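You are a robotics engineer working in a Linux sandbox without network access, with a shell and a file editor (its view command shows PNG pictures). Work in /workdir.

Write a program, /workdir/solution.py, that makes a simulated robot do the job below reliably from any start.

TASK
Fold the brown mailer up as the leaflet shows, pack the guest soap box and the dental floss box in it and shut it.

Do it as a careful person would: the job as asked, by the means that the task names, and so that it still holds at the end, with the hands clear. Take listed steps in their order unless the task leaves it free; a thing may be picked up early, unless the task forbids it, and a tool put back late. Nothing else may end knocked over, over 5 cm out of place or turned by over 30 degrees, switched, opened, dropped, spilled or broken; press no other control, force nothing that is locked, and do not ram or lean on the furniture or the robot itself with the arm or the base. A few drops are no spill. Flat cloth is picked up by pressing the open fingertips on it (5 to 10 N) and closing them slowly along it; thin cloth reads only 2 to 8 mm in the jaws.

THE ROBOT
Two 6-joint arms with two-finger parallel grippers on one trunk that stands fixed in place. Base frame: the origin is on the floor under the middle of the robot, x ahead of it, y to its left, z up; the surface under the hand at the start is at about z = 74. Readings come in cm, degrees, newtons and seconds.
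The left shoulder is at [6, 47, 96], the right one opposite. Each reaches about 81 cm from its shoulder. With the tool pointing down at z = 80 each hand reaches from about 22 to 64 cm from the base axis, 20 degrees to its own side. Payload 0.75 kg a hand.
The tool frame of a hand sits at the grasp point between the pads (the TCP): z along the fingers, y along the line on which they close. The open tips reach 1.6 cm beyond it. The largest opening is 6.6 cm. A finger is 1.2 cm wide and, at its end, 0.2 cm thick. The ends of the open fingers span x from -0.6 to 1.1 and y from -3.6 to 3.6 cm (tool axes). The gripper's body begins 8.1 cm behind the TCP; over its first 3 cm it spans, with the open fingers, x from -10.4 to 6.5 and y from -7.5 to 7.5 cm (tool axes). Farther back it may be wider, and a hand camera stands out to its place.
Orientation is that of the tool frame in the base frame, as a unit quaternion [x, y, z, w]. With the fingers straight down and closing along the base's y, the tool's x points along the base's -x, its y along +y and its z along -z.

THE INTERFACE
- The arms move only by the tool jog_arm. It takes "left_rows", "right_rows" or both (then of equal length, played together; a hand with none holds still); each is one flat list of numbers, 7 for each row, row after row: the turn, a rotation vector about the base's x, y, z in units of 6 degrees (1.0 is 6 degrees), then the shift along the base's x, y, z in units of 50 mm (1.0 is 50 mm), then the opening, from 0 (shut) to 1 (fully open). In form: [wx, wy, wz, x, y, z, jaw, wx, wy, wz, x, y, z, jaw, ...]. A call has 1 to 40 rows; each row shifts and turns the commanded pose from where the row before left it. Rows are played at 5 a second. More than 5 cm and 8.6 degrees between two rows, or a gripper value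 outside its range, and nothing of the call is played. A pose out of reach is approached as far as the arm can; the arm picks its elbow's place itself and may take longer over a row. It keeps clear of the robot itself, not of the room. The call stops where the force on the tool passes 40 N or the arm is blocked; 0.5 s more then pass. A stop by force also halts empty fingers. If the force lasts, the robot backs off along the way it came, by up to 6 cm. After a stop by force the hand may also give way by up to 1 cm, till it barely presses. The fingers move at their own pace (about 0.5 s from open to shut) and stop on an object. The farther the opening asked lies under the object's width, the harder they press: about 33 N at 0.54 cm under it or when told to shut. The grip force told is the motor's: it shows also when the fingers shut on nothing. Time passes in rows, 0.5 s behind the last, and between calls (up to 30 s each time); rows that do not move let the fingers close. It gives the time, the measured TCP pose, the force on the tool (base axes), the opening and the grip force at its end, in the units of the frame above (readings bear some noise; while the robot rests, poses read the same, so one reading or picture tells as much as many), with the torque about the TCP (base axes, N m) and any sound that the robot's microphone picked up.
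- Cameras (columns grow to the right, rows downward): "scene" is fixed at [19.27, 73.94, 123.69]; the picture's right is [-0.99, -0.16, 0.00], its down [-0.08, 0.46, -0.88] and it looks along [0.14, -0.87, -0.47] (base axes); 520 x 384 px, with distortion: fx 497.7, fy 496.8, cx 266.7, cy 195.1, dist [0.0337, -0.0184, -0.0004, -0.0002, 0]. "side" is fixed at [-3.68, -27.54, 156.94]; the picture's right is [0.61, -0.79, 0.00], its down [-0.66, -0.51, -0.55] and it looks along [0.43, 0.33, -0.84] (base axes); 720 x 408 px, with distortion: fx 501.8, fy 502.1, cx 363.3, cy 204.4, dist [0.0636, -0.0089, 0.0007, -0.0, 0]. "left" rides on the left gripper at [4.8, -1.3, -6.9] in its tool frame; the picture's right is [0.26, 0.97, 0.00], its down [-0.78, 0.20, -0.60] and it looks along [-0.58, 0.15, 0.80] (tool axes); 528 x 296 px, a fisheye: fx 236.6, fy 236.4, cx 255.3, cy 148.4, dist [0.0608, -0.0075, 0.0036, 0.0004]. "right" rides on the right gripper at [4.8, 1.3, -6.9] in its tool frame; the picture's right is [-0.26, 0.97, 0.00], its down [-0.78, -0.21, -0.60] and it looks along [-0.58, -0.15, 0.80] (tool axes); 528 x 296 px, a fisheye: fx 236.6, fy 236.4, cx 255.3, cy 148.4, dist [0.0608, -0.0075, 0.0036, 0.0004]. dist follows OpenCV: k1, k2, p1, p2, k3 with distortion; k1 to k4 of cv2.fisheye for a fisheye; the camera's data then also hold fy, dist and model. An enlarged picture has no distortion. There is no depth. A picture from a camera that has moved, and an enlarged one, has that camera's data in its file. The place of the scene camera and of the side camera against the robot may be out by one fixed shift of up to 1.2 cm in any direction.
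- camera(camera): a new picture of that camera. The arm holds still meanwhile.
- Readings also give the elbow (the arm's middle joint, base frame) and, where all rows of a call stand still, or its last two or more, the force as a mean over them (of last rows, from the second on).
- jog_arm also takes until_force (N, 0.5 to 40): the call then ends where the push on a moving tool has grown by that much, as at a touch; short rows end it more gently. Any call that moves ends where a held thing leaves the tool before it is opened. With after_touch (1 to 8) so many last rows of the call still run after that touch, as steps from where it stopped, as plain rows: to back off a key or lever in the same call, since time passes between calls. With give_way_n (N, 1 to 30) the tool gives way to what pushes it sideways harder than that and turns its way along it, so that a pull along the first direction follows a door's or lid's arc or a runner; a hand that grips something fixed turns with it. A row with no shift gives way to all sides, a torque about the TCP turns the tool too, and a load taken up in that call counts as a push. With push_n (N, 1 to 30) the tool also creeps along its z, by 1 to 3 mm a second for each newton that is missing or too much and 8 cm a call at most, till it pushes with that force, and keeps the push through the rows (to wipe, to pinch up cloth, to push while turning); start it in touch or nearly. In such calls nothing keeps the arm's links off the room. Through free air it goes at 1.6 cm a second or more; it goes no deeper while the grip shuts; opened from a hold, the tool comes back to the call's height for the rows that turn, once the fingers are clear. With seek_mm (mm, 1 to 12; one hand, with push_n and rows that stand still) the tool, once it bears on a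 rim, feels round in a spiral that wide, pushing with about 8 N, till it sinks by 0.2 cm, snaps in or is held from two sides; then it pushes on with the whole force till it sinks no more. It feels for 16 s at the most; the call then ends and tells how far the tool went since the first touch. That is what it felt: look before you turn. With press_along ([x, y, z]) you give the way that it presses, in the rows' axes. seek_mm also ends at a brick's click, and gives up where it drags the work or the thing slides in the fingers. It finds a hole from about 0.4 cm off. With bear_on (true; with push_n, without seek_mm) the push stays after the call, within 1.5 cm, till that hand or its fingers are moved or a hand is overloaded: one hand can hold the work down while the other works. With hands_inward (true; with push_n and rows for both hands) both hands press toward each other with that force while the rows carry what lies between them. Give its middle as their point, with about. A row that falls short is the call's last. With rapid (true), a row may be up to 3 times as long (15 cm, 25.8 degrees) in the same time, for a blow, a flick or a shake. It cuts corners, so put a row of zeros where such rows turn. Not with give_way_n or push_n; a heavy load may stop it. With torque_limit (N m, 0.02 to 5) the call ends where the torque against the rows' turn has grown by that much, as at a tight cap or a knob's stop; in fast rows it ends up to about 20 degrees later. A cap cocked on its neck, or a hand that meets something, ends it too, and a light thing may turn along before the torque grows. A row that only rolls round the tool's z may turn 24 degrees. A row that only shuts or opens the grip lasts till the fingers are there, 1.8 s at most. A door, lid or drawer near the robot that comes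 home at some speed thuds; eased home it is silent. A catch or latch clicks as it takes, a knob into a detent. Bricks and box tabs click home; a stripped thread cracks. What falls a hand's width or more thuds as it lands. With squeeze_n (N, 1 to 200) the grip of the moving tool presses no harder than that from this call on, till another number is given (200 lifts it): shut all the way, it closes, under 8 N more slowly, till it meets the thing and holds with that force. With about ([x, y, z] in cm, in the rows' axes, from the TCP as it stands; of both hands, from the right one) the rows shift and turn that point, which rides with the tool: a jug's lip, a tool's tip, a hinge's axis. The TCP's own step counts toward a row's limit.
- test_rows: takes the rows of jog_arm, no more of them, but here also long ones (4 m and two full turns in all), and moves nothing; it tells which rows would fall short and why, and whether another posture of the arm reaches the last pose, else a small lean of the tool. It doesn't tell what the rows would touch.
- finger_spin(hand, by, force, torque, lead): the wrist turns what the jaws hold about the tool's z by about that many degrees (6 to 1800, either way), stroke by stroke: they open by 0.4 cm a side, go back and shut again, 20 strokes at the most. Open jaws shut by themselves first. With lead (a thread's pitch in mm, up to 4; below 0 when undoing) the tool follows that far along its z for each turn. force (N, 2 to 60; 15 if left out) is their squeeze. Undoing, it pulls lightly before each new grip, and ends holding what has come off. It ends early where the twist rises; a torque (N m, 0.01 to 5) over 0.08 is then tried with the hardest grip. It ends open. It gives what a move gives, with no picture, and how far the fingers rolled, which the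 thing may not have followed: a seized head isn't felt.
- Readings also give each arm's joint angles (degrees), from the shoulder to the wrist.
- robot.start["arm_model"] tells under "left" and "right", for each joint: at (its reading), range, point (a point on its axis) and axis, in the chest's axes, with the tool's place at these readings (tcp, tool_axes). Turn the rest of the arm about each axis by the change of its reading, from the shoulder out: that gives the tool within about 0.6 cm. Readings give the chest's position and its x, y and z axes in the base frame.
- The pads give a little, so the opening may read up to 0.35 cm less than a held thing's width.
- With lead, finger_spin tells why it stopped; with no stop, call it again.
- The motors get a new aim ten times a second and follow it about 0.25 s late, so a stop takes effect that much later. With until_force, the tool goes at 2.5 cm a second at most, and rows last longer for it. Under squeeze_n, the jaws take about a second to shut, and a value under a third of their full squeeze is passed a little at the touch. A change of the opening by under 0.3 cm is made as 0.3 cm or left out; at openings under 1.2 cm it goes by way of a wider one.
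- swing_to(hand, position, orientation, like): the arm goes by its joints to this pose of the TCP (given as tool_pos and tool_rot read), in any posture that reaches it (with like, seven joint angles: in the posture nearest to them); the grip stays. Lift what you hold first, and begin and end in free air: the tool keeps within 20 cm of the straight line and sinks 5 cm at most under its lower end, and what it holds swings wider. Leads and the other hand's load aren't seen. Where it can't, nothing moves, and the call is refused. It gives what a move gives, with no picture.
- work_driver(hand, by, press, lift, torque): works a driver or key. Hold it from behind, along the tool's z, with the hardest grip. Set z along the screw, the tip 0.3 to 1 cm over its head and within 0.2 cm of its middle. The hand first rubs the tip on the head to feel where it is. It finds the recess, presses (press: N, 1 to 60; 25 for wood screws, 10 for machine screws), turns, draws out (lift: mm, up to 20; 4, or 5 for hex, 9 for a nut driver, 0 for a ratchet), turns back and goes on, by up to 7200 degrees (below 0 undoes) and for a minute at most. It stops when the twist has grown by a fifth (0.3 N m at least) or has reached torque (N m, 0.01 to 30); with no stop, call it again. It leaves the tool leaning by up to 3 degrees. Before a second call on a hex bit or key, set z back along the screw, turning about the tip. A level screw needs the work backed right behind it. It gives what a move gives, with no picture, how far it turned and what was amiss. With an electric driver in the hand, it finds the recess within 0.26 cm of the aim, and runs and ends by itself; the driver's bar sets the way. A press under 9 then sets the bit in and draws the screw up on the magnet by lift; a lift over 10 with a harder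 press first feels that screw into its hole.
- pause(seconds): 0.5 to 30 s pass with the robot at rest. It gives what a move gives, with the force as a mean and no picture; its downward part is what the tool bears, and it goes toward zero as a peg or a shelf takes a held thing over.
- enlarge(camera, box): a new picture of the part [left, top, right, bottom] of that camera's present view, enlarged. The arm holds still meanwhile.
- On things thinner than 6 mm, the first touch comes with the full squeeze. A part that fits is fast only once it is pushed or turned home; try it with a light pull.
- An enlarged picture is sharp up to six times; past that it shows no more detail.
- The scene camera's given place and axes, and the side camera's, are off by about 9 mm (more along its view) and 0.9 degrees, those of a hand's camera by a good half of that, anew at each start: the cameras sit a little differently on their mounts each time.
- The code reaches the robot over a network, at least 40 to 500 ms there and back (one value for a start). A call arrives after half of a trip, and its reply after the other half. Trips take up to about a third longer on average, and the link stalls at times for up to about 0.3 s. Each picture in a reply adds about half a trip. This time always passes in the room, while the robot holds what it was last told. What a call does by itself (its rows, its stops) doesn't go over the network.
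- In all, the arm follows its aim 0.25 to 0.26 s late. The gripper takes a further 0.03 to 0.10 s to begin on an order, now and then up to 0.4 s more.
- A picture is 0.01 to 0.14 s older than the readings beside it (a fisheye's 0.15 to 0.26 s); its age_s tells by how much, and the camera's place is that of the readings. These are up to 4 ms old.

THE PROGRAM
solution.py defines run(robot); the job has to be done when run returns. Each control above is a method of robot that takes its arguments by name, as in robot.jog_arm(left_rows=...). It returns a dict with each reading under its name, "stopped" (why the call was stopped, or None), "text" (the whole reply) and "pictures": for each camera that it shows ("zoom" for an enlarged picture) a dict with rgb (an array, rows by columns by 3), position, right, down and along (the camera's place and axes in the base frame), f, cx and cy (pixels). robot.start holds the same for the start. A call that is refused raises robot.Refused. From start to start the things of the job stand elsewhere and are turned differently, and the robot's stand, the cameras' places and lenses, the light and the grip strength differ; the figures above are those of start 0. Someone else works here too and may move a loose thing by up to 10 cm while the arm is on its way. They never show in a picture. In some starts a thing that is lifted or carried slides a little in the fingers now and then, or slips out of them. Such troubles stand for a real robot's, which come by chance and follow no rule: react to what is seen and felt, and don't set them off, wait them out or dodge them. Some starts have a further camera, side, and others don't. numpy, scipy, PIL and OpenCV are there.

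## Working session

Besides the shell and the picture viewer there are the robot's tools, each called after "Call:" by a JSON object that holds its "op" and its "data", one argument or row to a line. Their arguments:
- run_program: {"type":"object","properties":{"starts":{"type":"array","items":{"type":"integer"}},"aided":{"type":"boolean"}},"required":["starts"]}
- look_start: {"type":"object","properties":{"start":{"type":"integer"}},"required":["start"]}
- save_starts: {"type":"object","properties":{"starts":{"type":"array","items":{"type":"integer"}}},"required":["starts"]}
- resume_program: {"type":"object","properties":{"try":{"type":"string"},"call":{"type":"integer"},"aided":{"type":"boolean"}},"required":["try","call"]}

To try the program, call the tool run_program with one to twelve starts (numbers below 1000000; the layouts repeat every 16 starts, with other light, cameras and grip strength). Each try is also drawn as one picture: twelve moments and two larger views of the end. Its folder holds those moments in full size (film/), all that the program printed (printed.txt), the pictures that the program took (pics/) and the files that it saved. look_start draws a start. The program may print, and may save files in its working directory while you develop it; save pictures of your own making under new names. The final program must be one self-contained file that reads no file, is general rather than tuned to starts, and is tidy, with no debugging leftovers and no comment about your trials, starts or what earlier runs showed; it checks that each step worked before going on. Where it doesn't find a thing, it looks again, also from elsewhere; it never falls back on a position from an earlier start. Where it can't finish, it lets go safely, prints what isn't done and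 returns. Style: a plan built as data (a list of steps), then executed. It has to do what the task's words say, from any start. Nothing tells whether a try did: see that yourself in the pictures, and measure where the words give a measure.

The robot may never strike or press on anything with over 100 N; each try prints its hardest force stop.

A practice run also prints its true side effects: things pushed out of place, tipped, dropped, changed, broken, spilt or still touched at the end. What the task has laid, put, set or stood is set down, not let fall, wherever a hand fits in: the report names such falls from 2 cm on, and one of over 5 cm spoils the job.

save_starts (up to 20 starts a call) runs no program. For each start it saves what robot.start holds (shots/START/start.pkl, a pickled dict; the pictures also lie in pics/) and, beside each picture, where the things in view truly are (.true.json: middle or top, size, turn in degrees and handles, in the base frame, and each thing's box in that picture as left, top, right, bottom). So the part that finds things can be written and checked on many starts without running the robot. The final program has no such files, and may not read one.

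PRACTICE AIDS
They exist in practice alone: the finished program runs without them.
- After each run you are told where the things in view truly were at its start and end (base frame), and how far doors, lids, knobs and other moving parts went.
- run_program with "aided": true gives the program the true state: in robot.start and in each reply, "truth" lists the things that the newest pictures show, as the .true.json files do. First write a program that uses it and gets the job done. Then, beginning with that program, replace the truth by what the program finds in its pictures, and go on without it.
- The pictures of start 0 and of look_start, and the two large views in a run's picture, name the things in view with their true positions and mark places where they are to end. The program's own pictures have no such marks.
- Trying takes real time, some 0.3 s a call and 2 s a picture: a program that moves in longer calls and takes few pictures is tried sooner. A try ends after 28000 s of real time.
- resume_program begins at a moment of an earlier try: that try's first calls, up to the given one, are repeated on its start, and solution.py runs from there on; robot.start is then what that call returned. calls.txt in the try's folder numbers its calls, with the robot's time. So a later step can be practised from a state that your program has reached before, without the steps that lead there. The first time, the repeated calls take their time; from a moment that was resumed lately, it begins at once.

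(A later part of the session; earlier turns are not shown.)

```bash
cd /workdir && sed -n 312,490p src/d_steps.py
```

```text
    def grip_on(self, hand, good):
        """The better of the two grips across a good with the lean that the hand needs in the mailer."""
        arm, options = self.arms[hand], []
        for heading in (good.heading, good.heading + 180):
            grip = Aim(good.place + 0.75 * UP, rot_z(heading) @ PACKING, FULL_OPEN)
            q = arm.posture([grip])
            body = arm.balls(q, FULL_OPEN)[:6]
            gap = min(clearance(body, self.obstacles()), self.room_at(body).min() * 0.3 + 1)
            options.append((1000 * arm.strain([grip, grip.moved(7 * UP)], q) + 30 * max(1 - gap, 0)
                            + 2 * max(58 - q[2], 0) + 0.1 * abs(q[5]), heading, grip))
        return min(options)[2]

    def pack(self, name):
        self.let_go()
        self.look()
        good = self.find(name)
        hand = self.nearer_hand(good.place)
        goal = self.mailer.at(0.5, 2.8 * (-np.sign(sum(self.packed.values())) or SIDE[hand]), CARD)
        if not self.is_within(good.place):
            if not self.is_aside(name):
                self.set_aside(name)
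            self.carry(hand, self.pick(hand, name), goal)
        elif not self.lies_well(good):
            self.slide_good(good, goal)
        if self.lies_well(self.find(name)):
            self.packed[name] = self.mailer.local(self.goods[name].place)[1]

    def lies_well(self, good):
        """Whether a good lies in the mailer, clear of where the wings and the tuck flap come down."""
        return bool(np.all(np.abs(self.mailer.local(good.corners())[:, :2] - (0.7, 0)) < (4.7, 6.9)))

    def pick(self, hand, name):
        """Comes down on a good, looking again on the way, and grips it gently."""
        arm, good = self.arms[hand], self.goods[name]
        grip = self.grip_on(hand, good)
        self.travel({hand: [grip.moved(7 * UP), grip]})
        for height in (3, 0):
            self.arms.wait(0.5)
            again = self.eyes.spot(hand, name, good.place)
            if not again or np.linalg.norm(again.place - good.place) > 1.5 or abs(wrap(again.heading - good.heading, 180)) > 15:
                raise Failed(f'the {name} is not where it was')
            grip = grip.moved(again.place - good.place, axes=rot_z(wrap(again.heading - good.heading, 180)) @ grip.axes)
            good = self.goods[name] = again
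            self.arms.stroke({hand: [grip.moved(height * UP)]})
            self.arms.settle(hand)
        arm.squeeze = GENTLE_SQUEEZE
        self.arms.stroke({hand: [grip.but(opening=0), grip.but(opening=0, rows=5)]})
        self.check_grip(hand, good)
        return good

    def check_grip(self, hand, good):
        if abs(self.arms[hand].width - good.size[1] + 0.1) > 0.55:
            raise Failed(f'the {good.name} is not between the fingers')

    def carry(self, hand, good, goal):
        """Carries a good low over the table, lifts it over the side wall and sets it down inside."""
        arm, grip = self.arms[hand], self.arms[hand].aim
        held = grip.moved(1.2 * UP, rows=2)
        square, beside, above = (self.aim(hand, point, PACKING, 0, pace=2.5)
                                 for point in ((-2, 29, 2), (-1, 16.5, 2), (-1, 15.5, 8)))
        twist = to_rotvec(square.axes @ grip.axes.T)[2]
        ways = [[held.toward(square, part).but(axes=rot_z(part * degrees) @ held.axes) for part in np.linspace(0, 1, 7)]
                for degrees in (twist, twist - 360 * np.sign(twist))]
        self.arms.stroke({hand: min(ways, key=lambda way: arm.strain(way, arm.wanted)) + [beside]})
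        good.place = vec(*beside.point[:2], TABLE)
        self.check_grip(hand, good)
        self.arms.wait(0.5)
        tips = arm.pose().point
        seen = self.eyes.spot(hand, good.name, tips - 0.75 * UP)
        slid = np.clip((seen.place - tips) @ self.mailer.axes[:, 0], -0.6, 2.5) if seen else 0
        down = Aim(goal + 0.7 * UP - slid * self.mailer.axes[:, 0], above.axes, 0, pace=1.8)
        self.seen = False
        self.arms.stroke({hand: [above, down.moved(7 * UP, pace=2.5), down.moved(2.2 * UP)]})
        good.place = goal
        self.arms.settle(hand)
        self.arms.stroke({hand: [down.but(rows=3), down.but(force=-2 * UP, rows=2)]})
        arm.squeeze = FULL_SQUEEZE
        free = down.but(opening=good.size[1] + 0.9)
        self.arms.stroke({hand: [free, free.but(rows=3), free.moved(2 * UP), self.aim(hand, (-0.5, 1, 12), PACKING, free.opening)]})

    # -------- the goods

    # -------- folding

    def flick(self, hand, edge, heading, length, angle=50, push=14):
        """Lifts a flap off the table by a fingertip pushed on its edge, and lets it spring back part way."""
        held = self.arms[OTHER[hand]].aim
        touch = self.aim(hand, (*edge, 0.15), pointing(heading, 68, -90), 5.5, 1)
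        ahead = unit(touch.axes[:, 2] * (1, 1, 0))

        def braced(path):
            self.arms.stroke({hand: path, OTHER[hand]: [held.but(force=held.force - 0.5 * aim.force * (1, 1, 0), rows=1)
                                                        for aim in path]})

        before = touch.moved(-0.6 * ahead)
        self.follow(hand, [before.moved(3 * UP), before.moved(0.8 * UP)], 1)
        braced([before.but(force=-6 * UP, rows=3), touch.but(force=5 * ahead - 5 * UP, rows=3),
                touch.but(force=push * ahead - 4.5 * UP, rows=5)])
        touch = touch.moved((self.arms[hand].pose(touch.finger).point - touch.point) * (1, 1, 0))
        path = []
        for a in np.linspace(0, angle, 8)[1:]:
            along = ahead * cos(a) - UP * sin(a)
            path.append(touch.moved(length * (ahead - along), force=push * along, pace=0.5))
        braced(path + [path[-1].but(rows=8), path[3], path[3].moved(-1.5 * ahead, force=(0, 0, 0), rows=3)])

    def flick_ear(self, hand, wall):
        s = WALLS[wall]
        self.hold(OTHER[hand], 'pin', (7.5 * s + 2.75, 4), (90, 60), 5.5)
        self.flick(hand, (7.5 * s, 13.2), 90, 4.7)
        self.mailer[f'{hand} {wall} ear'] = 14

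    def raise_wall(self, wall):
        self.let_go()
        self.look()
        s, start, shape = WALLS[wall], max(self.mailer[wall], 0), self.mailer.copy()
        flat = start < 22
        dip, most, rest = (3, 62, 32) if flat else (27, 164, 88)
        place = self.mailer.state[:3]
        goal = place * (1, 1, 0) if flat else self.places['box']

        def at(hand, angle, opening=0, finger=0, down=0, carried=0, **more):
            ear = f'{hand} {wall} ear'
            shape.state[:3] = place + carried * (goal - place)
            shape[wall], shape[ear] = angle, 43 if flat else np.interp(angle, (35, 90, 164), (28, -8, -38))
            point = self.seen_by(hand, ear, s * (HALF_DEPTH + 3.1), EAR_HINGE + 1.8, CARD / 2, shape)
            axes = pointing(90 - s * shape[ear], dip, 0, s * (angle - 90))
            return self.aim(hand, point, axes, opening, finger, -down * UP, shape, **more)

        def fold(hand):
            path = slide_in(at(hand, 0, 3.6, s).backed(5.9), 2.4) if start < 12 else \
                [at(hand, start, 5).backed(distance) for distance in (8, 5, 2.5, 0)]
            path += [at(hand, start, rows=6), at(hand, start, rows=2)]
            for part in np.linspace(0, 1, 11)[1:]:
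                angle = start + part * (most - start)
                path.append(at(hand, angle, down=angle / 40, carried=ramp(part, 0.2, 0.8)))
            return path

        def release(hand):
            free = at(hand, rest, 4, carried=1, rows=3)
            return [at(hand, angle, down=2, carried=1) for angle in np.linspace(most, rest, 5)[1:]] \
                + [free.but(opening=0, rows=4), free, free.backed(6, pace=2.5)]

        self.together(fold, 1)
        self.arms.wait(9)
        self.arms.stroke({hand: release(hand) for hand in SIDE})
        self.mailer = shape

    def fold_ear(self, hand, wall):
        self.hold(OTHER[hand], *INSIDE_PIN)
        s = WALLS[wall]
        ear, shape = f'{hand} {wall} ear', self.mailer.copy()
        start = min(self.mailer[ear], 60)

        def at(angle, behind=0.15, **more):
            shape[ear] = angle
            along = np.interp(angle, (0, 60, 140), (3.8, 3.5, 4.1))
            point = self.seen_by(hand, ear, s * (HALF_DEPTH + 1.1), EAR_HINGE + along, CARD / 2 - behind, shape)
            axes = pointing(np.interp(angle, (0, 120), (90 + 8 * s, 84 - 6 * s)), 37)
            return self.aim(hand, (*point[:2], 1.5), axes, 0 if wall == 'back' else 5.5, -s, **{'pace': 0.8, **more})

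        path = [at(start, 2).backed(4), at(start, 2, pace=1.5)]
        self.follow(hand, path + [at(angle) for angle in np.linspace(start + 10, 146, 8)], 1)
        self.arms.wait(7)
        self.arms.stroke({hand: [at(115), at(85), at(65).backed(4, pace=2)]})
        self.mailer[ear] = 82

    def flick_side(self, hand):
        self.hold(OTHER[hand], *INSIDE_PIN)
        self.flick(hand, (0.1, 21), 90, 5.7)
        self.mailer[hand + ' inner'] = 12

    def roll_side(self, hand):
        """Stands a side up, rolls it over the ears and presses on it till its tab clicks into the slot."""
        self.hold(OTHER[hand], 'clamp')
        names = [f'{hand} {name}' for name in ROLL]
        outer, curl = self.mailer[names[0]], self.mailer[names[1]] + self.mailer[names[2]]

        def at(v, z, dip=90, lean=25, opening=0, **more):
```

```bash
cd /workdir && cat src/a_model.py src/b_motion.py
```

```text
"""Folds a roll-end mailer, packs two small boxes in it and shuts it.

Lengths are in cm. The mailer's frame has its origin on the table under the middle of
the bottom panel, u (first axis) toward the lid, v (second axis) to the left, z up.
"""
import re
from collections import Counter, namedtuple
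from contextlib import suppress

import cv2
import numpy as np
from scipy.optimize import minimize
from scipy.spatial.transform import Rotation

SIDE = {'left': 1, 'right': -1}
OTHER = {'left': 'right', 'right': 'left'}
TABLE = 74.0
UP = np.array([0., 0., 1.])


class Failed(Exception):
    """A step could not be done."""


# ---------------------------------------------------------------- geometry

def vec(*values):
    return np.array(values, float)


def unit(v):
    return np.asarray(v, float) / np.linalg.norm(v)


def sin(degrees):
    return np.sin(np.radians(degrees))


def cos(degrees):
    return np.cos(np.radians(degrees))


def wrap(degrees, period=360):
    return (degrees + period / 2) % period - period / 2


def turn(axis, degrees):
    """Rotation matrix about a unit axis."""
    x, y, z = axis
    k = np.array([[0, -z, y], [z, 0, -x], [-y, x, 0]], float)
    return np.eye(3) + sin(degrees) * k + (1 - cos(degrees)) * k @ k


def rot_y(degrees):
    c, s = cos(degrees), sin(degrees)
    return np.array([[c, 0, s], [0, 1, 0], [-s, 0, c]])


def rot_z(degrees):
    c, s = cos(degrees), sin(degrees)
    return np.array([[c, -s, 0], [s, c, 0], [0, 0, 1]])


def to_rotvec(matrix):
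    return Rotation.from_matrix(matrix).as_rotvec(degrees=True)


def from_rotvec(degrees):
    return Rotation.from_rotvec(degrees, degrees=True).as_matrix()


# ---------------------------------------------------------------- the arm and its hand

UPPER_ARM, ELBOW_BEND, FOREARM, WRIST_TO_TCP = 30.585, 11.23, 30.0, 19.97
LONGEST_REACH = 59.6
JOINT_LOW = vec(-172, -102, 4, -172, -103, -172)
JOINT_HIGH = vec(172, 68, 176, 172, 124, 172)
FULL_OPEN = 6.6
TIP = vec(0.33, 0, 1.6)


def shoulder(hand):
    return vec(6, 47 * SIDE[hand], 96)


def forward(hand, q):
    """TCP position and axes, and each joint's axis and place, at joint angles q."""
    s, base = -SIDE[hand], shoulder(hand)
    waist = rot_z(s * q[0])
    elbow = base + waist @ rot_y(q[1] + ELBOW_BEND)[:, 2] * UPPER_ARM
    fore = waist @ rot_y(q[1] + q[2])
    wrist = elbow + fore[:, 2] * FOREARM
    rolled = fore @ rot_z(s * q[3])
    tool = rolled @ rot_y(q[4]) @ rot_z(s * q[5])
    axes = np.array([s * UP, waist[:, 1], waist[:, 1], s * fore[:, 2], rolled[:, 1], s * tool[:, 2]])
    return wrist + tool[:, 2] * WRIST_TO_TCP, tool, axes, np.array([base, base, elbow, wrist, wrist, wrist])


def inverse(hand, position, tool):
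    """The two sets of joint angles for a TCP pose, and by how much it is out of reach."""
    s = -SIDE[hand]
    d = position - tool[:, 2] * WRIST_TO_TCP - shoulder(hand)
    distance = np.linalg.norm(d)
    reach = min(distance, LONGEST_REACH)
    heading = np.degrees(np.arctan2(d[1], d[0]))
    lean = np.degrees(np.arccos(d[2] / distance))
    upper = lean - np.degrees(np.arccos((UPPER_ARM ** 2 + reach ** 2 - FOREARM ** 2) / (2 * UPPER_ARM * reach)))
    fore = lean + np.degrees(np.arccos((FOREARM ** 2 + reach ** 2 - UPPER_ARM ** 2) / (2 * FOREARM * reach)))
    w = (rot_z(heading) @ rot_y(fore)).T @ tool
    arm = [s * heading, upper - ELBOW_BEND, fore - upper + ELBOW_BEND]
    sets = [np.r_[arm, np.degrees([s * np.arctan2(g * w[1, 2], g * w[0, 2]), g * np.arccos(np.clip(w[2, 2], -1, 1)),
                                   s * np.arctan2(g * w[2, 1], -g * w[2, 0])])] for g in (1, -1)]
    return sets, distance - reach


def corners(xs, ys, zs):
    return np.array([(x, y, z) for x in xs for y in ys for z in zs], float)


def hand_parts(hand, opening):
    """Convex parts of a hand in its tool frame: two fingers, then the body."""
    w = opening / 2
    finger = np.vstack([corners((-0.2, 0.85), (w, w + 0.17), (1.6,)), corners((-0.9, 1.3), (w,), (-1.0,)),
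                        corners((-2.9, 2.7), (w + 0.5, w + 2.9), (-4.8,)),
                        corners((-2.1, 2.1), (w + 0.5, w + 2.9), (-8.0,))])
    lens = -1.4 * SIDE[hand]
    return [finger, finger * (1, -1, 1),
            corners((-2.3, 1.8), (-7.5, 7.5), (-10.4, -8.05)),
            corners((1.8, 6.6), (lens - 1.2, lens + 1.2), (-9.6, -7.1)),
            corners((-12, -3.8), (-2.2, 2.2), (-13.5, -9.8)),
            corners((-4, 3.1), (-2.4, 2.4), (-17, -8.1))]


# ---------------------------------------------------------------- the mailer

CARD = 0.3
HALF_DEPTH, HALF_WIDTH = 5.15, 8.82
EAR_HINGE, WING_HINGE, INNER_HINGE = 8.49, 7.68, 15.31
LID_HINGE, TUCK_HINGE = 10.95, 20.88


def blank_panels():
    """Each panel's parent, hinge and outline as it lies in the flat blank."""
    def mirrored(half):
        return half + [(u, -v) for u, v in half[::-1]]

    table = [('bottom', None, (0, 0), (1, 0), mirrored([(-5.15, 8.82), (5.15, 8.82)])),
             ('front', 'bottom', (-5.15, 0), (-1, 0), mirrored([(-10.9, 8.49), (-5.15, 8.49)])),
             ('back', 'bottom', (5.15, 0), (1, 0), mirrored([(5.15, 8.49), (10.95, 8.49)])),
             ('lid', 'back', (10.95, 0), (1, 0), mirrored([(10.95, 7.68), (20.88, 7.68)])),
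             ('tuck', 'lid', (20.88, 0), (1, 0),
              mirrored([(20.88, 7.24), (23.8, 7.24), (24.93, 6.94), (25.75, 6.1), (26.04, 5.0)]))]
    ear = [(5.47, 8.49), (5.47, 12.8), (5.88, 13.2), (9.17, 13.2), (10.62, 10.8), (10.78, 8.49)]
    wing = [(11.28, 7.68), (11.38, 8.55), (11.72, 9.35), (12.3, 10.18), (13.15, 11.0), (14.2, 11.8),
            (15.45, 12.58), (18.55, 12.58), (20.27, 7.68)]
    outer = [(-5.15, 8.82), (-5.29, 9.4), (-5.29, 14.63), (5.29, 14.63), (5.29, 9.4), (5.15, 8.82)]
    for side, s in SIDE.items():
        for name, parent, outline in [
                ('back ear', 'back', ear), ('front ear', 'front', [(-u, v) for u, v in ear]),
                ('wing', 'lid', wing), ('outer', 'bottom', outer),
                ('top', side + ' outer', [(-4.9, 14.63), (-4.9, 15.31), (4.9, 15.31), (4.9, 14.63)]),
                ('inner', side + ' top', [(-4.9, 15.31), (-4.57, 20.85), (4.57, 20.85), (4.9, 15.31)])]:
            table.append((f'{side} {name}', parent, (0, s * outline[0][1]), (0, s), [(u, s * v) for u, v in outline]))
    panels = {}
    for name, parent, pivot, outward, outline in table:
        outline = np.array(outline, float)
        if cv2.contourArea(outline.astype(np.float32), oriented=True) < 0:
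            outline = outline[::-1]
        panels[name] = dict(parent=parent, pivot=vec(*pivot, CARD / 2), axis=vec(outward[1], -outward[0], 0),
                            outline=outline)
    return panels


PANELS = blank_panels()
CREASES = list(PANELS)[1:]


class Mailer:
    """Where the mailer lies and how far each crease is folded: x, y, heading, then the creases."""

    def __init__(self, x, y, heading):
        self.state = np.r_[x, y, heading, np.zeros(len(CREASES))]

    def __getitem__(self, crease):
        return self.state[3 + CREASES.index(crease)]

    def __setitem__(self, crease, degrees):
        self.state[3 + CREASES.index(crease)] = degrees

    def copy(self):
        twin = Mailer(0, 0, 0)
        twin.state = self.state.copy()
        return twin

    def but(self, folds):
        twin = self.copy()
        for crease, degrees in folds.items():
            twin[crease] = degrees
        return twin

    @property
    def axes(self):
        return rot_z(self.state[2])

    def at(self, u, v, z):
        """A point of the mailer's frame in the base frame."""
        return vec(*self.state[:2], TABLE) + self.axes @ vec(u, v, z)

    def local(self, point):
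        return (point - self.at(0, 0, 0)) @ self.axes

    def frames(self):
        """For each panel, the rotation and shift that take its flat points to where they are."""
        frames = {'bottom': (self.axes, self.at(0, 0, 0))}
        for name, degrees in zip(CREASES, self.state[3:]):
            panel = PANELS[name]
            axes, shift = frames[panel['parent']]
            own = axes @ turn(panel['axis'], degrees)
            frames[name] = (own, shift + (axes - own) @ panel['pivot'])
        return frames

    def point(self, panel, u, v, z=CARD / 2):
        """Where a point of the flat blank is now."""
        axes, shift = self.frames()[panel]
        return axes @ vec(u, v, z) + shift


# ---------------------------------------------------------------- the goods

GOODS = {'guest soap box': vec(6.8, 4.4, 1.8), 'dental floss box': vec(5.2, 4.0, 1.7)}


class Good:
    """One of the small boxes: the middle of its underside, and the heading of its long side."""

    def __init__(self, name, place, heading):
        self.name, self.size, self.place, self.heading = name, GOODS[name], vec(*place), heading

    def corners(self):
        return (corners((-0.5, 0.5), (-0.5, 0.5), (0, 1)) * self.size) @ rot_z(self.heading).T + self.place


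# ---------------------------------------------------------------- moving the arms

SLACK = vec(0.08, 0.73, 0.46, 0.2, 0.2, 0.2)          # degrees a joint trails its command
GIVE = vec(0.68, 0.21, 0.25, 0.6, 0.3, 1.5)           # degrees a joint gives per N m
ROW_SHIFT, ROW_TURN = 4.95, 8.5
FULL_SQUEEZE, GENTLE_SQUEEZE = 200, 10


class Bumped(Failed):
    """A move was stopped by force."""


class Aim:
    """A pose for a hand: where a fingertip (finger +1 or -1) or the point between both (0) is to be.

    force is what the hand is to exert there, pace the cm per row on the way, rows the least rows."""

    def __init__(self, point, axes, opening, finger=0, force=(0, 0, 0), pace=1.5, rows=1):
        self.point, self.axes, self.opening, self.finger = vec(*point), axes, opening, finger
        self.force, self.pace, self.rows = vec(*force), pace, rows

    def tcp(self):
        return self.point - self.axes @ (TIP + (0, self.finger * self.opening / 2, 0))

    def but(self, **changes):
        return Aim(**{**vars(self), **changes})

    def moved(self, shift, **changes):
        return self.but(point=self.point + shift, **changes)

    def backed(self, distance, **changes):
        """The same pose, drawn back along the fingers."""
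        return self.moved(-distance * self.axes[:, 2], **{'force': (0, 0, 0), **changes})

    def by_finger(self, finger):
        return self.moved(self.axes[:, 1] * (finger - self.finger) * self.opening / 2, finger=finger)

    def rows_to(self, goal):
        start = self.by_finger(goal.finger)
        angle = np.linalg.norm(to_rotvec(goal.axes @ self.axes.T))
        return int(np.ceil(max(np.linalg.norm(goal.point - start.point) / goal.pace, angle / 6.5, goal.rows) - 1e-6))

    def toward(self, goal, part):
        start = self.by_finger(goal.finger)
        return goal.but(axes=from_rotvec(part * to_rotvec(goal.axes @ self.axes.T)) @ self.axes,
                        **{key: (1 - part) * getattr(start, key) + part * getattr(goal, key)
                           for key in ('point', 'opening', 'force')})


def hand_balls(hand, opening):
    """Balls (x, y, z, radius) in the tool frame that cover a hand and its wrist."""
    w = opening / 2
    balls = [(5.4, -1.4 * SIDE[hand], -8.3, 1.8), (-9.8, 0, -11.6, 3.3), (-6, 0, -11.6, 3.3),
             (-0.5, 0, -12, 4.3), (-0.5, 0, -16, 4.3), (0, 0, -20, 4.3)]
    for s in (1, -1):
        balls += [(0.3, s * (w + 0.2), 1.0, 0.8), (0.2, s * (w + 0.6), -0.8, 1.6), (0, s * (w + 1.2), -3.2, 2.5),
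                  (0, s * (w + 1.7), -6, 3.0), (-0.2, s * 3.0, -9.2, 2.5), (-0.2, s * 6.0, -9.2, 2.5)]
    return np.array(balls)


class Arm:
    """Turns true poses into rows, allowing for the joints' offsets, slack, sag and give."""

    def __init__(self, hand, reply):
        self.hand = hand
        self.offsets = np.zeros(6)
        self.trim = np.zeros(6)
        self.sense = np.zeros(6)
        self.squeeze = FULL_SQUEEZE
        self.read(reply)
        self.forget_command()

    def read(self, reply):
        hand = self.hand
        self.tcp = np.array(reply[hand + '_tool_pos'])
        self.tool = Rotation.from_quat(reply[hand + '_tool_rot']).as_matrix()
        self.force = np.array(reply[hand + '_wrist_force'])
        self.width = reply[hand + '_grip_width']
        q = np.delete(reply[hand + '_joint angles'], 2)
        position, tool, axes, places = forward(hand, q)
        slopes = np.vstack([np.radians(np.cross(axes, position - places)).T * 8, axes.T * 0.8, np.eye(6)])
        misfit = np.r_[(self.tcp - position) * 8, to_rotvec(self.tool @ tool.T) * 0.8, np.zeros(6)]
        self.reading = q + np.linalg.lstsq(slopes, misfit, rcond=None)[0]

    @property
    def joints(self):
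        return self.reading + self.offsets

    def pose(self, finger=0):
        """Where the hand truly is."""
        position, tool = forward(self.hand, self.joints)[:2]
        return Aim(position + tool @ TIP, tool, self.width).by_finger(finger)

    def forget_command(self):
        """Takes the arm to be commanded to where it stands."""
        self.aim, self.wanted, self.goal = self.pose(), self.joints, self.reading
        self.trim, self.sense = np.zeros(6), np.zeros(6)
        self.command = forward(self.hand, self.reading - self.sag(self.reading))[:2]

    def correct(self, offsets):
        """Takes new joint offsets, without moving."""
        self.wanted = self.wanted + offsets - self.offsets
        self.offsets = offsets
        position, tool = forward(self.hand, self.wanted)[:2]
        self.aim = Aim(position + tool @ TIP, tool, self.aim.opening)

    def sag(self, q):
        _, tool, _, places = forward(self.hand, q)
        elbow, wrist = places[2:4] - places[0]
        moment = (0.82 * elbow + 1.25 * wrist + 7.2 * tool[:, 2])[:2] @ unit(wrist[:2]) * 0.0981
        return vec(0, 0.195 * moment, 0, 0, 0, 0)

    def solve(self, aim, like):
        """The joint angles for a pose that lie nearest to like, and how far they are from possible."""
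        sets, short = inverse(self.hand, aim.tcp(), aim.axes)
        q = min((like + wrap(q - like) for q in sets), key=lambda q: np.abs(q - like).sum())
        return q, short + np.abs(q - np.clip(q, JOINT_LOW, JOINT_HIGH)).max() / 10

    def strain(self, aims, like):
        """How far from possible it is to go through some poses, beginning with joint angles near like."""
        q, worst = self.solve(aims[0], like)
        for before, after in zip(aims, aims[1:]):
            for part in (0.33, 0.67, 1):
                q, excess = self.solve(before.toward(after, part), q)
                worst = max(worst, excess)
        return worst

    def posture(self, aims):
        """The joint angles at the first pose from which all the others are best reached in one go."""
        return min(inverse(self.hand, aims[0].tcp(), aims[0].axes)[0], key=lambda q: 1000 * self.strain(aims, q)
                   + np.abs(q - self.wanted).max() + 120 * (q[4] * self.wanted[4] < 0))

    def row(self, q, opening, force):
        """The row that brings the true joint angles to q, pressing with force."""
        position, tool, axes, places = forward(self.hand, q)
        torque = np.cross(axes, position + tool @ TIP - places) @ force / 100
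        goal = q - self.offsets + self.trim
        self.sense = np.clip(self.sense + (goal - self.goal) / 0.08, -1, 1)
        self.wanted, self.goal = q, goal
        position, tool = forward(self.hand, goal + GIVE * torque + SLACK * self.sense - self.sag(q))[:2]
        shift, spin = position - self.command[0], to_rotvec(tool @ self.command[1].T)
        part = 1 / max(1, np.linalg.norm(shift) / ROW_SHIFT, np.linalg.norm(spin) / ROW_TURN)
        self.behind = part < 1
        self.command = (self.command[0] + part * shift, from_rotvec(part * spin) @ self.command[1])
        return [*(part * spin / 6), *(part * shift / 5), np.clip(opening / FULL_OPEN, 0, 1)]

    def balls(self, q, opening):
        position, tool, _, places = forward(self.hand, q)
        balls = hand_balls(self.hand, opening)
        balls[:, :3] = balls[:, :3] @ tool.T + position
        return np.vstack([balls, [(*(places[3] + part * (places[2] - places[3])), 4) for part in (0.2, 0.4, 0.6)]])


def clearance(balls, others):
    """The least gap between some balls and other balls, the table and the robot's own deck."""
    gaps = np.linalg.norm(balls[:, None, :3] - others[None, :, :3], axis=2) - others[:, 3]
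    deck = np.hypot(np.maximum(balls[:, 0] - 17.5, 0), np.maximum(balls[:, 2] - 84.5, 0))
    return (np.minimum.reduce([gaps.min(1), deck, balls[:, 2] - TABLE]) - balls[:, 3]).min()


class Arms:
    """Both arms: straight strokes through poses, and free travel that keeps clear of things."""

    def __init__(self, robot):
        self.robot = robot
        self.arms = {hand: Arm(hand, robot.start) for hand in SIDE}
        self.heard = ''

    def __getitem__(self, hand):
        return self.arms[hand]

    def take(self, reply):
        self.heard += reply['text']
        for arm in self.arms.values():
            arm.read(reply)

    def wait(self, seconds):
        self.take(self.robot.pause(seconds=seconds))

    def anchor(self, hand):
        """Rows only add to the commanded pose; this sets it outright, where the hand is."""
        arm = self[hand]
        arm.forget_command()
        self.take(self.robot.swing_to(hand=hand, position=arm.command[0].tolist(),
                                      orientation=Rotation.from_matrix(arm.command[1]).as_quat().tolist(),
                                      like=np.insert(arm.reading, 2, 0).tolist()))

    def play(self, tracks, **options):
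        """Plays, for each hand, a list of (joint angles, opening, force)."""
        done = 0
        while done < max(map(len, tracks.values())) or any(self[hand].behind for hand in tracks):
            rows, count = {hand + '_rows': [] for hand in tracks}, 0
            while count < 40 and (done + count < max(map(len, tracks.values()))
                                  or any(self[hand].behind for hand in tracks)):
                for hand, track in tracks.items():
                    rows[hand + '_rows'] += map(float, self[hand].row(*track[min(done + count, len(track) - 1)]))
                count += 1
            reply = self.robot.jog_arm(**rows, squeeze_n=min(self[hand].squeeze for hand in tracks), **options)
            self.take(reply)
            if reply['stopped']:
                meant = {hand: (arm.aim, arm.wanted) for hand, arm in self.arms.items()}
                for arm in self.arms.values():
                    arm.forget_command()
                if 'left the tool' not in reply['stopped']:
                    raise Bumped(reply['stopped'])
                count = min(count, int(re.search(r'row (\d+)|$', reply['stopped'])[1] or count))
                for hand, (aim, wanted) in meant.items():
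                    self[hand].aim = aim
                    tracks.setdefault(hand, [(wanted, aim.opening, aim.force)])
            elif 'out of reach' in reply['text']:
                for hand in tracks:
                    self.anchor(hand)
                raise Bumped('a pose was out of reach')
            done += count

    def stroke(self, paths, **options):
        """Moves hands in straight lines through their poses, keeping in step pose by pose."""
        tracks = {hand: [] for hand in paths}
        for index in range(max(map(len, paths.values()))):
            goals = {hand: path[min(index, len(path) - 1)] for hand, path in paths.items()}
            count = max(self[hand].aim.rows_to(goals[hand]) for hand, path in paths.items() if index < len(path))
            for hand, goal in goals.items():
                arm, track = self[hand], tracks[hand]
                for k in range(count):
                    aim = arm.aim.toward(goal, (k + 1) / count)
                    track.append((arm.solve(aim, track[-1][0] if track else arm.wanted)[0], aim.opening, aim.force))
                arm.aim = goal
        self.play(tracks, **options)

    def settle(self, *hands, within=0.25):
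        """Trims hands in free air till they read where they are meant to be."""
        for _ in range(2):
            off = [hand for hand in hands
                   if np.linalg.norm(self[hand].pose(self[hand].aim.finger).point - self[hand].aim.point) > within]
            if not off:
                break
            for hand in off:
                error = self[hand].wanted - self[hand].joints
                self[hand].trim += 0.7 * np.clip(error, -1, 1) * (np.abs(error) > (0.06, 0.06, 0.1, 0.25, 0.15, 0.4))
            self.stroke({hand: [self[hand].aim.but(rows=1)] for hand in off})

    def route(self, hand, goal, opening, obstacles):
        """A joint path from where the hand is to the joint angles goal, bowed as far as it needs to keep clear."""
        arm = self[hand]
        start = arm.wanted
        ends = [forward(hand, q)[3][3] for q in (start, goal)]
        widest = max(opening, arm.aim.opening)
        need = min(2.0, *(clearance(arm.balls(q, widest), obstacles) - 0.3 for q in (start, goal)))

        def joints_at(part, bow):
            wrist = ends[0] + part * (ends[1] - ends[0]) + bow * min(1, 1.6 * sin(180 * part))
            late = np.clip((part - 0.15) / 0.7, 0, 1) if bow.any() else part
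            return np.r_[inverse(hand, wrist + WRIST_TO_TCP * UP, np.eye(3))[0][0][:3],
                         (start + late * (goal - start))[3:]]

        best = None
        for back, out, up in [(0, 0, 0), (0, 0, 4), (0, 4, 4), (0, 0, 9), (0, 8, 8), (4, 4, 14), (0, 14, 14),
                              (6, 10, 22), (0, 20, 24)]:
            bow = vec(-back, SIDE[hand] * out, up)
            gap = min(clearance(arm.balls(joints_at(part, bow), widest), obstacles) for part in np.linspace(0, 1, 25))
            if best is None or gap > best[0]:
                best = (gap, bow)
            if gap >= need:
                break
        parts = np.linspace(0, 1, 41)
        path = [joints_at(part, best[1]) for part in parts]
        poses = [forward(hand, q)[:2] for q in path]
        effort = np.cumsum([0] + [max(np.linalg.norm(b[0] - a[0]) / 4, np.linalg.norm(to_rotvec(b[1] @ a[1].T)) / 7.8,
                                      np.abs(q - p).max() / 12, 1e-6)
                                  for a, b, p, q in zip(poses, poses[1:], path, path[1:])])
        steps = np.linspace(0, effort[-1], int(effort[-1]) + 2)[1:]
        return [joints_at(part, best[1]) for part in np.interp(steps, effort, parts)]

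    def travel(self, paths, obstacles):
        """Takes hands through free air to the first pose of their paths."""
        goals = {hand: self[hand].posture(path) for hand, path in paths.items()}
        tracks = {}
        for hand, path in paths.items():
            other = self[OTHER[hand]]
            near = np.vstack([obstacles, other.balls(goals.get(other.hand, other.wanted), other.aim.opening)])
            tracks[hand] = [(q, path[0].opening, np.zeros(3))
                            for q in self.route(hand, goals[hand], path[0].opening, near)]
            self[hand].aim = path[0]
            self[hand].trim = np.zeros(6)
        self.play(tracks)
```

```bash
cd /workdir; ls sim tools runs | tail -80
```

```text
025_start1
026_start1
027_start1
028_start1
029_start1
030_start1
031_start1
032_start1
033_start1
034_start1
035_start1
036_start1
037_start1
037_start12
038_start1
039_start1
040_start1
041_start1
042_start1
043_start1
044_start1
044_start6
045_start1
046_start1
047_start1
048_start1
049_start1
050_start1
051_start1
052_start1
053_start1
054_start1
055_start1
055_start6
056_start1
056_start6

sim:
dev.py
full.py
lsim.py
snap1.pkl
snap10.pkl
snap11.pkl
snap12.pkl
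snap13.pkl
snap14.pkl
snap15.pkl
snap16.pkl
snap17.pkl
snap18.pkl
snap19.pkl
snap2.pkl
snap20.pkl
snap21.pkl
snap22.pkl
snap23.pkl
snap3.pkl
snap4.pkl
snap5.pkl
snap6.pkl
snap7.pkl
snap8.pkl
snap9.pkl

tools:
calfit.py
cam.py
e
ed.py
flatfit.py
log.sh
mk.py
post.py
servo.py
servo2.py
servo3.py
sheet.py
summ.py
v.py
```

```bash
cd /workdir && cat tools/log.sh; cat tools/mk.py; grep -v " aim \| err M" runs/056_start6/log.txt | cut -c1-230 | tail -60
```

```text
#!/bin/bash
d=$(ls -d /workdir/runs/* | sort -t/ -k4 -n | tail -${1:-1} | head -1); echo $d; cat $d/log.txt | cut -c1-${2:-200}
# mk.py FIRST LAST [run-folder to resume from] [truth=0]
import sys,base64,pickle,glob
a=[x for x in sys.argv[1:] if '=' not in x]; kw=dict(x.split('=') for x in sys.argv[1:] if '=' in x)
src=''.join(open(f).read() for f in sorted(glob.glob('/workdir/src/[a-d]_*.py'))); state=''
if len(a)>2:
    d=sorted(glob.glob(f'/workdir/runs/{a[2]}*'))[0]; b=open(f'{d}/state{a[0]}.pkl','rb').read(); state=base64.b64encode(b).decode(); print('resume',d.split('/')[-1],'call',pickle.loads(b)[3]['n'])
extra=open(kw['extra']).read() if 'extra' in kw else ''
open('/workdir/solution.py','w').write(src+f'\nVERBOSE={[w for w in kw.get("v","").split(",") if w]}\nFIRST,LAST,MOST,STATE={a[0]},{a[1]},{kw.get("most",3)},{state!r}\n'+open('/workdir/exp/real.py').read()+extra)
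   cal [32.4  -5.13 -5.74] err [ 0.3  -0.13  0.26] share 0.86
#1 [0] find mailer t52 c41 M 32.4 -5.1 -5.8 |  
#2 [1] slide guest soap box aside t76 c55 M 32.4 -5.1 -5.8 |  [46.7 34.5] 
#3 [3] line mailer up t91 c64 M 31.2 -0.5 -0.0 |  
#4 [4] lift left back ear t126 c83 M 31.4 -0.4 0.8 | lbe=19 
#5 [5] lift right back ear t162 c102 M 31.2 -0.5 0.3 | rbe=18 
#6 [6] lift back wall t204 c117 M 30.8 -0.2 0.1 | back=26 lid=5 lbe=29 rbe=27 
   wait c125 M 40.4 0.1 0.0 | back=148 lbe=-36 rbe=-35 
#7 [7] stand back wall up t245 c130 M 40.9 0.0 -0.4 | back=86 lbe=-11 rbe=-11 
#8 [9] lift left front ear t288 c147 M 41.0 0.3 -0.1 | lid=1 lfe=19 rw=4 ri=5 
#9 [10] lift right front ear t332 c164 M 40.9 0.1 0.1 | rfe=16 rw=-0 
#10 [11] lift front wall t371 c178 M 41.2 0.3 -0.3 | front=29 back=82 rfe=23 
#11 [8] square back wall t408 c189 M 40.9 -0.0 -0.6 | back=86 
   wait c196 M 41.0 0.0 -1.0 | front=150 back=87 lbe=-10 lfe=-36 rbe=-10 rfe=-37 
#12 [12] stand front wall up t449 c201 M 40.5 -0.1 -0.1 | front=85 lfe=-10 rfe=-11 
#13 [14] turn right front ear in t488 c219 M 40.5 -0.2 0.1 | rfe=83 
#14 [15] turn right back ear in t513 c229 M 40.6 -0.2 0.1 | back=81 rbe=83 
#15 [16] lift right side t536 c238 M 40.5 -0.3 -0.2 | ri=10 
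#16 [17] turn left front ear in t579 c258 M 40.5 0.3 -0.3 | lfe=83 rfe=76 ro=5 rt=-6 ri=6 
#17 [18] turn left back ear in t604 c268 M 40.6 0.3 -0.1 | lbe=86 rbe=86 
#18 [19] lift left side t628 c277 M 40.6 0.4 0.2 | lo=4 li=9 
#19 [16] lift right side t667 c297 M 40.4 -0.2 -0.1 | lbe=92 lt=-4 ri=11 
#20 [19] lift left side t707 c317 M 40.4 0.4 -0.1 | lo=12 rt=-10 ri=7 
   STOP call 332 stopped in row 10 (left hand): the held thing left the tool; the commanded pose is now the measured one
#21 [20] roll left side in t764 c340 M 40.3 0.1 0.2 | lfe=79 lo=48 lt=41 li=59 rfe=80 rt=-6 UNDONE
#22 [20] roll left side in t794 c350 M 40.3 0.1 0.5 | back=85 lo=61 lt=47 li=65 UNDONE
```

```bash
cd /workdir && wc -l sim/*.py && cat sim/dev.py
```

```text
   74 sim/dev.py
   59 sim/full.py
  173 sim/lsim.py
  306 total
# dev.py FROM TO [seed=..] [film=n] [view=az,el;az,el] [t=a,b] [half=..] [at=u,v,z] [P overrides]
import sys,os,pickle
sys.path.insert(0,'/workdir/sim')
from lsim import *
np.set_printoptions(precision=1,suppress=True,linewidth=200)
for f in('b_motion','c_vision','d_steps'): exec(compile(open(f'/workdir/src/{f}.py').read(),f'/workdir/src/{f}.py','exec'))
class Eyes:
    def __init__(s,robot,arms): s.sim=robot
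    def view(s,h): return None
    def track(s,m=None,*a,**k):
        m=Mailer(0,0,0); m.state=s.sim.truth()+s.sim.rng.normal(0,1,3+len(CREASES))*np.r_[.08,.08,.3,[1.5]*len(CREASES)]*s.sim.noise; return m,1
    def spot(s,hand,n,near=None): t=s.sim.item(n.split()[1]); t=t[[0,1,3]]+s.sim.rng.normal(0,1,3)*(.1,.1,1.5)*s.sim.noise; return Good(n,(*t[:2],TABLE if near is None else near[2]),t[2])
def _survey(s):
    s.mailer=s.eyes.track()[0]; s.room=np.full(GRID.shape[:2],20,np.float32); s.goods={n:s.eyes.spot(0,n) for n in GOODS}; s.places={'blank':vec(s.robot.P.get('X',33),0,0),'box':vec(41,0,0)}
    s.clicked={h for h in SIDE if s.mailer[h+' outer']>80}; s.packed={n:0 for n in GOODS if s.robot.P.get('packed')}
Job.survey=_survey; PLAN=make_plan()
def short(t): return 'M %.1f %.1f %.0f | '%tuple(t[:3])+' '.join('%s=%.0f'%(''.join(w[0] for w in n.split()) if ' ' in n else n,a) for n,a in zip(CREASES,t[3:]) if abs(a)>2.5)
def state(job): return pickle.dumps(({h:vars(a) for h,a in job.arms.arms.items()},{k:v for k,v in vars(job).items() if k not in('arms','eyes','robot')}))
def restore(job,z):
    A,J=pickle.loads(z)
    for h in SIDE: vars(job.arms[h]).update(A[h])
    vars(job).update(J)
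AB={(''.join(w[0] for w in n.split()) if ' ' in n else n):n for n in CREASES}
def setup(sim,init):
    init=dict(init); a=sim.m.joint('m').qposadr[0]; N=sim.rng.normal(0,1,3)*sim.noise
    x,y,h=init.pop('x',39.5)+N[0]*.7,init.pop('y',0)+N[1]*.7,np.radians(init.pop('h',0)+N[2]*2); sim.d.qpos[a:a+7]=(x/100,y/100,.7401,np.cos(h/2),0,0,np.sin(h/2))
    for n,v in init.items():
        for nn in([n] if n in AB else ['l'+n,'r'+n]):
            j=sim.m.joint(AB[nn]).qposadr[0]; q,r=v if isinstance(v,tuple) else [v+sim.rng.normal(0,1.5)*sim.noise]*2; sim.d.qpos[j]=np.radians(q); sim.m.qpos_spring[j]=np.radians(r)
    sim.wait(0.5); sim.film=[]
def go(a,b,seed=0,noise=1,save=True,quiet=False,layout=-1,init=None,**kw):
    sim=Sim(layout,seed,noise,**kw); job=Job(sim)
    if init: setup(sim,init); job.survey()
    elif a>0: z=pickle.load(open(f'/workdir/sim/snap{a}.pkl','rb')); sim.load(z[0]); restore(job,z[1])
    for i in range(a,b+1):
        st=PLAN[i]; sim.tag='%d'%i; n0=len(sim.film)
        try: st.act[0](job,*st.act[1:]); job.seen=False
        except Failed as e: print('FAILED',i,repr(e)); b=-1
        if not quiet:
            print(i,st.words,'t=%.0f'%sim.d.time,short(sim.truth()),*([sim.item(n) for n in('soap','floss') if n in st.words]))
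            if len(sim.film)>n0:
                T=np.degrees([f[2][sim.ha] for f in sim.film[n0:]]); print('     max',short(np.r_[0,0,0,T.max(0)*(T.max(0)>T[-1]+8)])[13:],end=' |')
            print('    ','; '.join('%s/%s %.0fN@%.0f'%(k[1],k[2],v[1],v[0]) for k,v in sim.events.items() if k[0]==sim.tag).replace('left','L').replace('right','R').replace('_finger','f'))
        if b<0: break
        if save: pickle.dump((sim.save(),state(job)),open(f'/workdir/sim/snap{i+1}.pkl','wb'))
    return sim,job
def film(sim,n,views,t=None,half=17,at=(0,0,6),cols=6,W=230,H=200):
    F=[f for f in sim.film if t is None or t[0]<=f[0]<=t[1]]; a=sim.m.joint('m').qposadr[0]
    Q=np.array([f[2] for f in F]); e=np.cumsum(np.r_[0,np.abs(np.diff(Q[:,sim.ha],axis=0)).max(1).clip(0,0.1)+0.1*np.abs(np.diff(Q[:,:16],axis=0)).max(1)+1e-5])
    cells=[]
    for k in np.searchsorted(e,np.linspace(e[-1]/n/2,e[-1],n)):
        f=F[min(k,len(F)-1)]; im=np.vstack([sim.render(f[2],np.r_[f[2][a:a+2]*100,74]+at,az,el,half,W,H) for az,el in views]); cv2.putText(im,'%s %.1f'%(f[1],f[0]),(3,12),0,0.4,(200,0,0),1); im[:,-1]=255; im[-2:]=255; cells.append(im)
    while len(cells)%cols: cells.append(cells[0]*0)
    cv2.imwrite('/workdir/view/a.png',np.vstack([np.hstack(cells[i:i+cols]) for i in range(0,len(cells),cols)])[...,::-1])
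def trace(sim,h,t0,t1,every=1):
    d=mujoco.MjData(sim.m); last=None
    for t,tag,q in [f for f in sim.film if t0<=f[0]<=t1][::every]:
        if last is not None and np.abs(q-last).max()<2e-3: continue
        last=q; d.qpos[:]=q; mujoco.mj_kinematics(sim.m,d); b=d.body('bottom'); B=b.xmat.reshape(3,3); yaw=np.degrees(np.arctan2(B[1,0],B[0,0]))
        T=[((d.body(h+'_finger%d'%i).xpos*100+d.body(h+'_hand').xmat.reshape(3,3)@TIP-np.r_[b.xpos[:2]*100,74])@rot_z(yaw)) for i in(0,1)]
        print('%.1f'%t,*['(%.2f %.2f %.2f)'%tuple(x) for x in T[:1+(np.linalg.norm(T[0]-T[1])>.2)]],short(np.r_[b.xpos[:2]*100,yaw,np.degrees(q[sim.ha])*(np.abs(q[sim.ha]-sim.film[0][2][sim.ha])>.05)]),'tilt %.0f'%np.degrees(np.arccos(min(1,B[2,2]))) if B[2,2]<.9995 else '')
if __name__=='__main__':
    kw={k:eval('dict(%s)'%v if k=='init' else v) for k,v in(x.split('=',1) for x in sys.argv[3:])}; fk={k:kw.pop(k) for k in('t','half','at','cols','W','H') if k in kw}; n=kw.pop('film',0); views=np.reshape(kw.pop('view',(200,30)),(-1,2)); seeds=kw.pop('seeds',None); tr=kw.pop('tr',None)
    a,b=int(sys.argv[1]),int(sys.argv[2])
    if seeds:
        from multiprocessing import Pool
        def one(sd):
            sim,job=go(a,b,seed=sd,save=False,quiet=True,**kw); bad=[k for k,v in sim.events.items() if 'STOP' in k or 'LIMIT' in k[2] or (not any('finger' in x for x in k) and v[1]>3)]
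            return '%d k%.2f f%.2f c%.2f t%.2f '%(sd,*[sim.P[k] for k in('k','mu_f','mu_c','mu_t')])+(short(sim.truth()) if 'pack' not in PLAN[b].words else short(sim.truth())[:16]+str([(job.mailer.local(sim.item(n)[:3]).round(1).tolist(),int(sim.item(n)[3])) for n in('soap','floss')]))+' '+' '.join('/'.join(k)[:30] for k in bad)
        for r in Pool(2).imap(one,range(1,seeds+1)): print(r)
    else:
        sim,job=go(a,b,save=kw.pop('save','seed' not in kw),**kw)
        if tr: trace(sim,['right','left'][tr[0]],*tr[1:])
        if n: film(sim,n,views,**fk)
```

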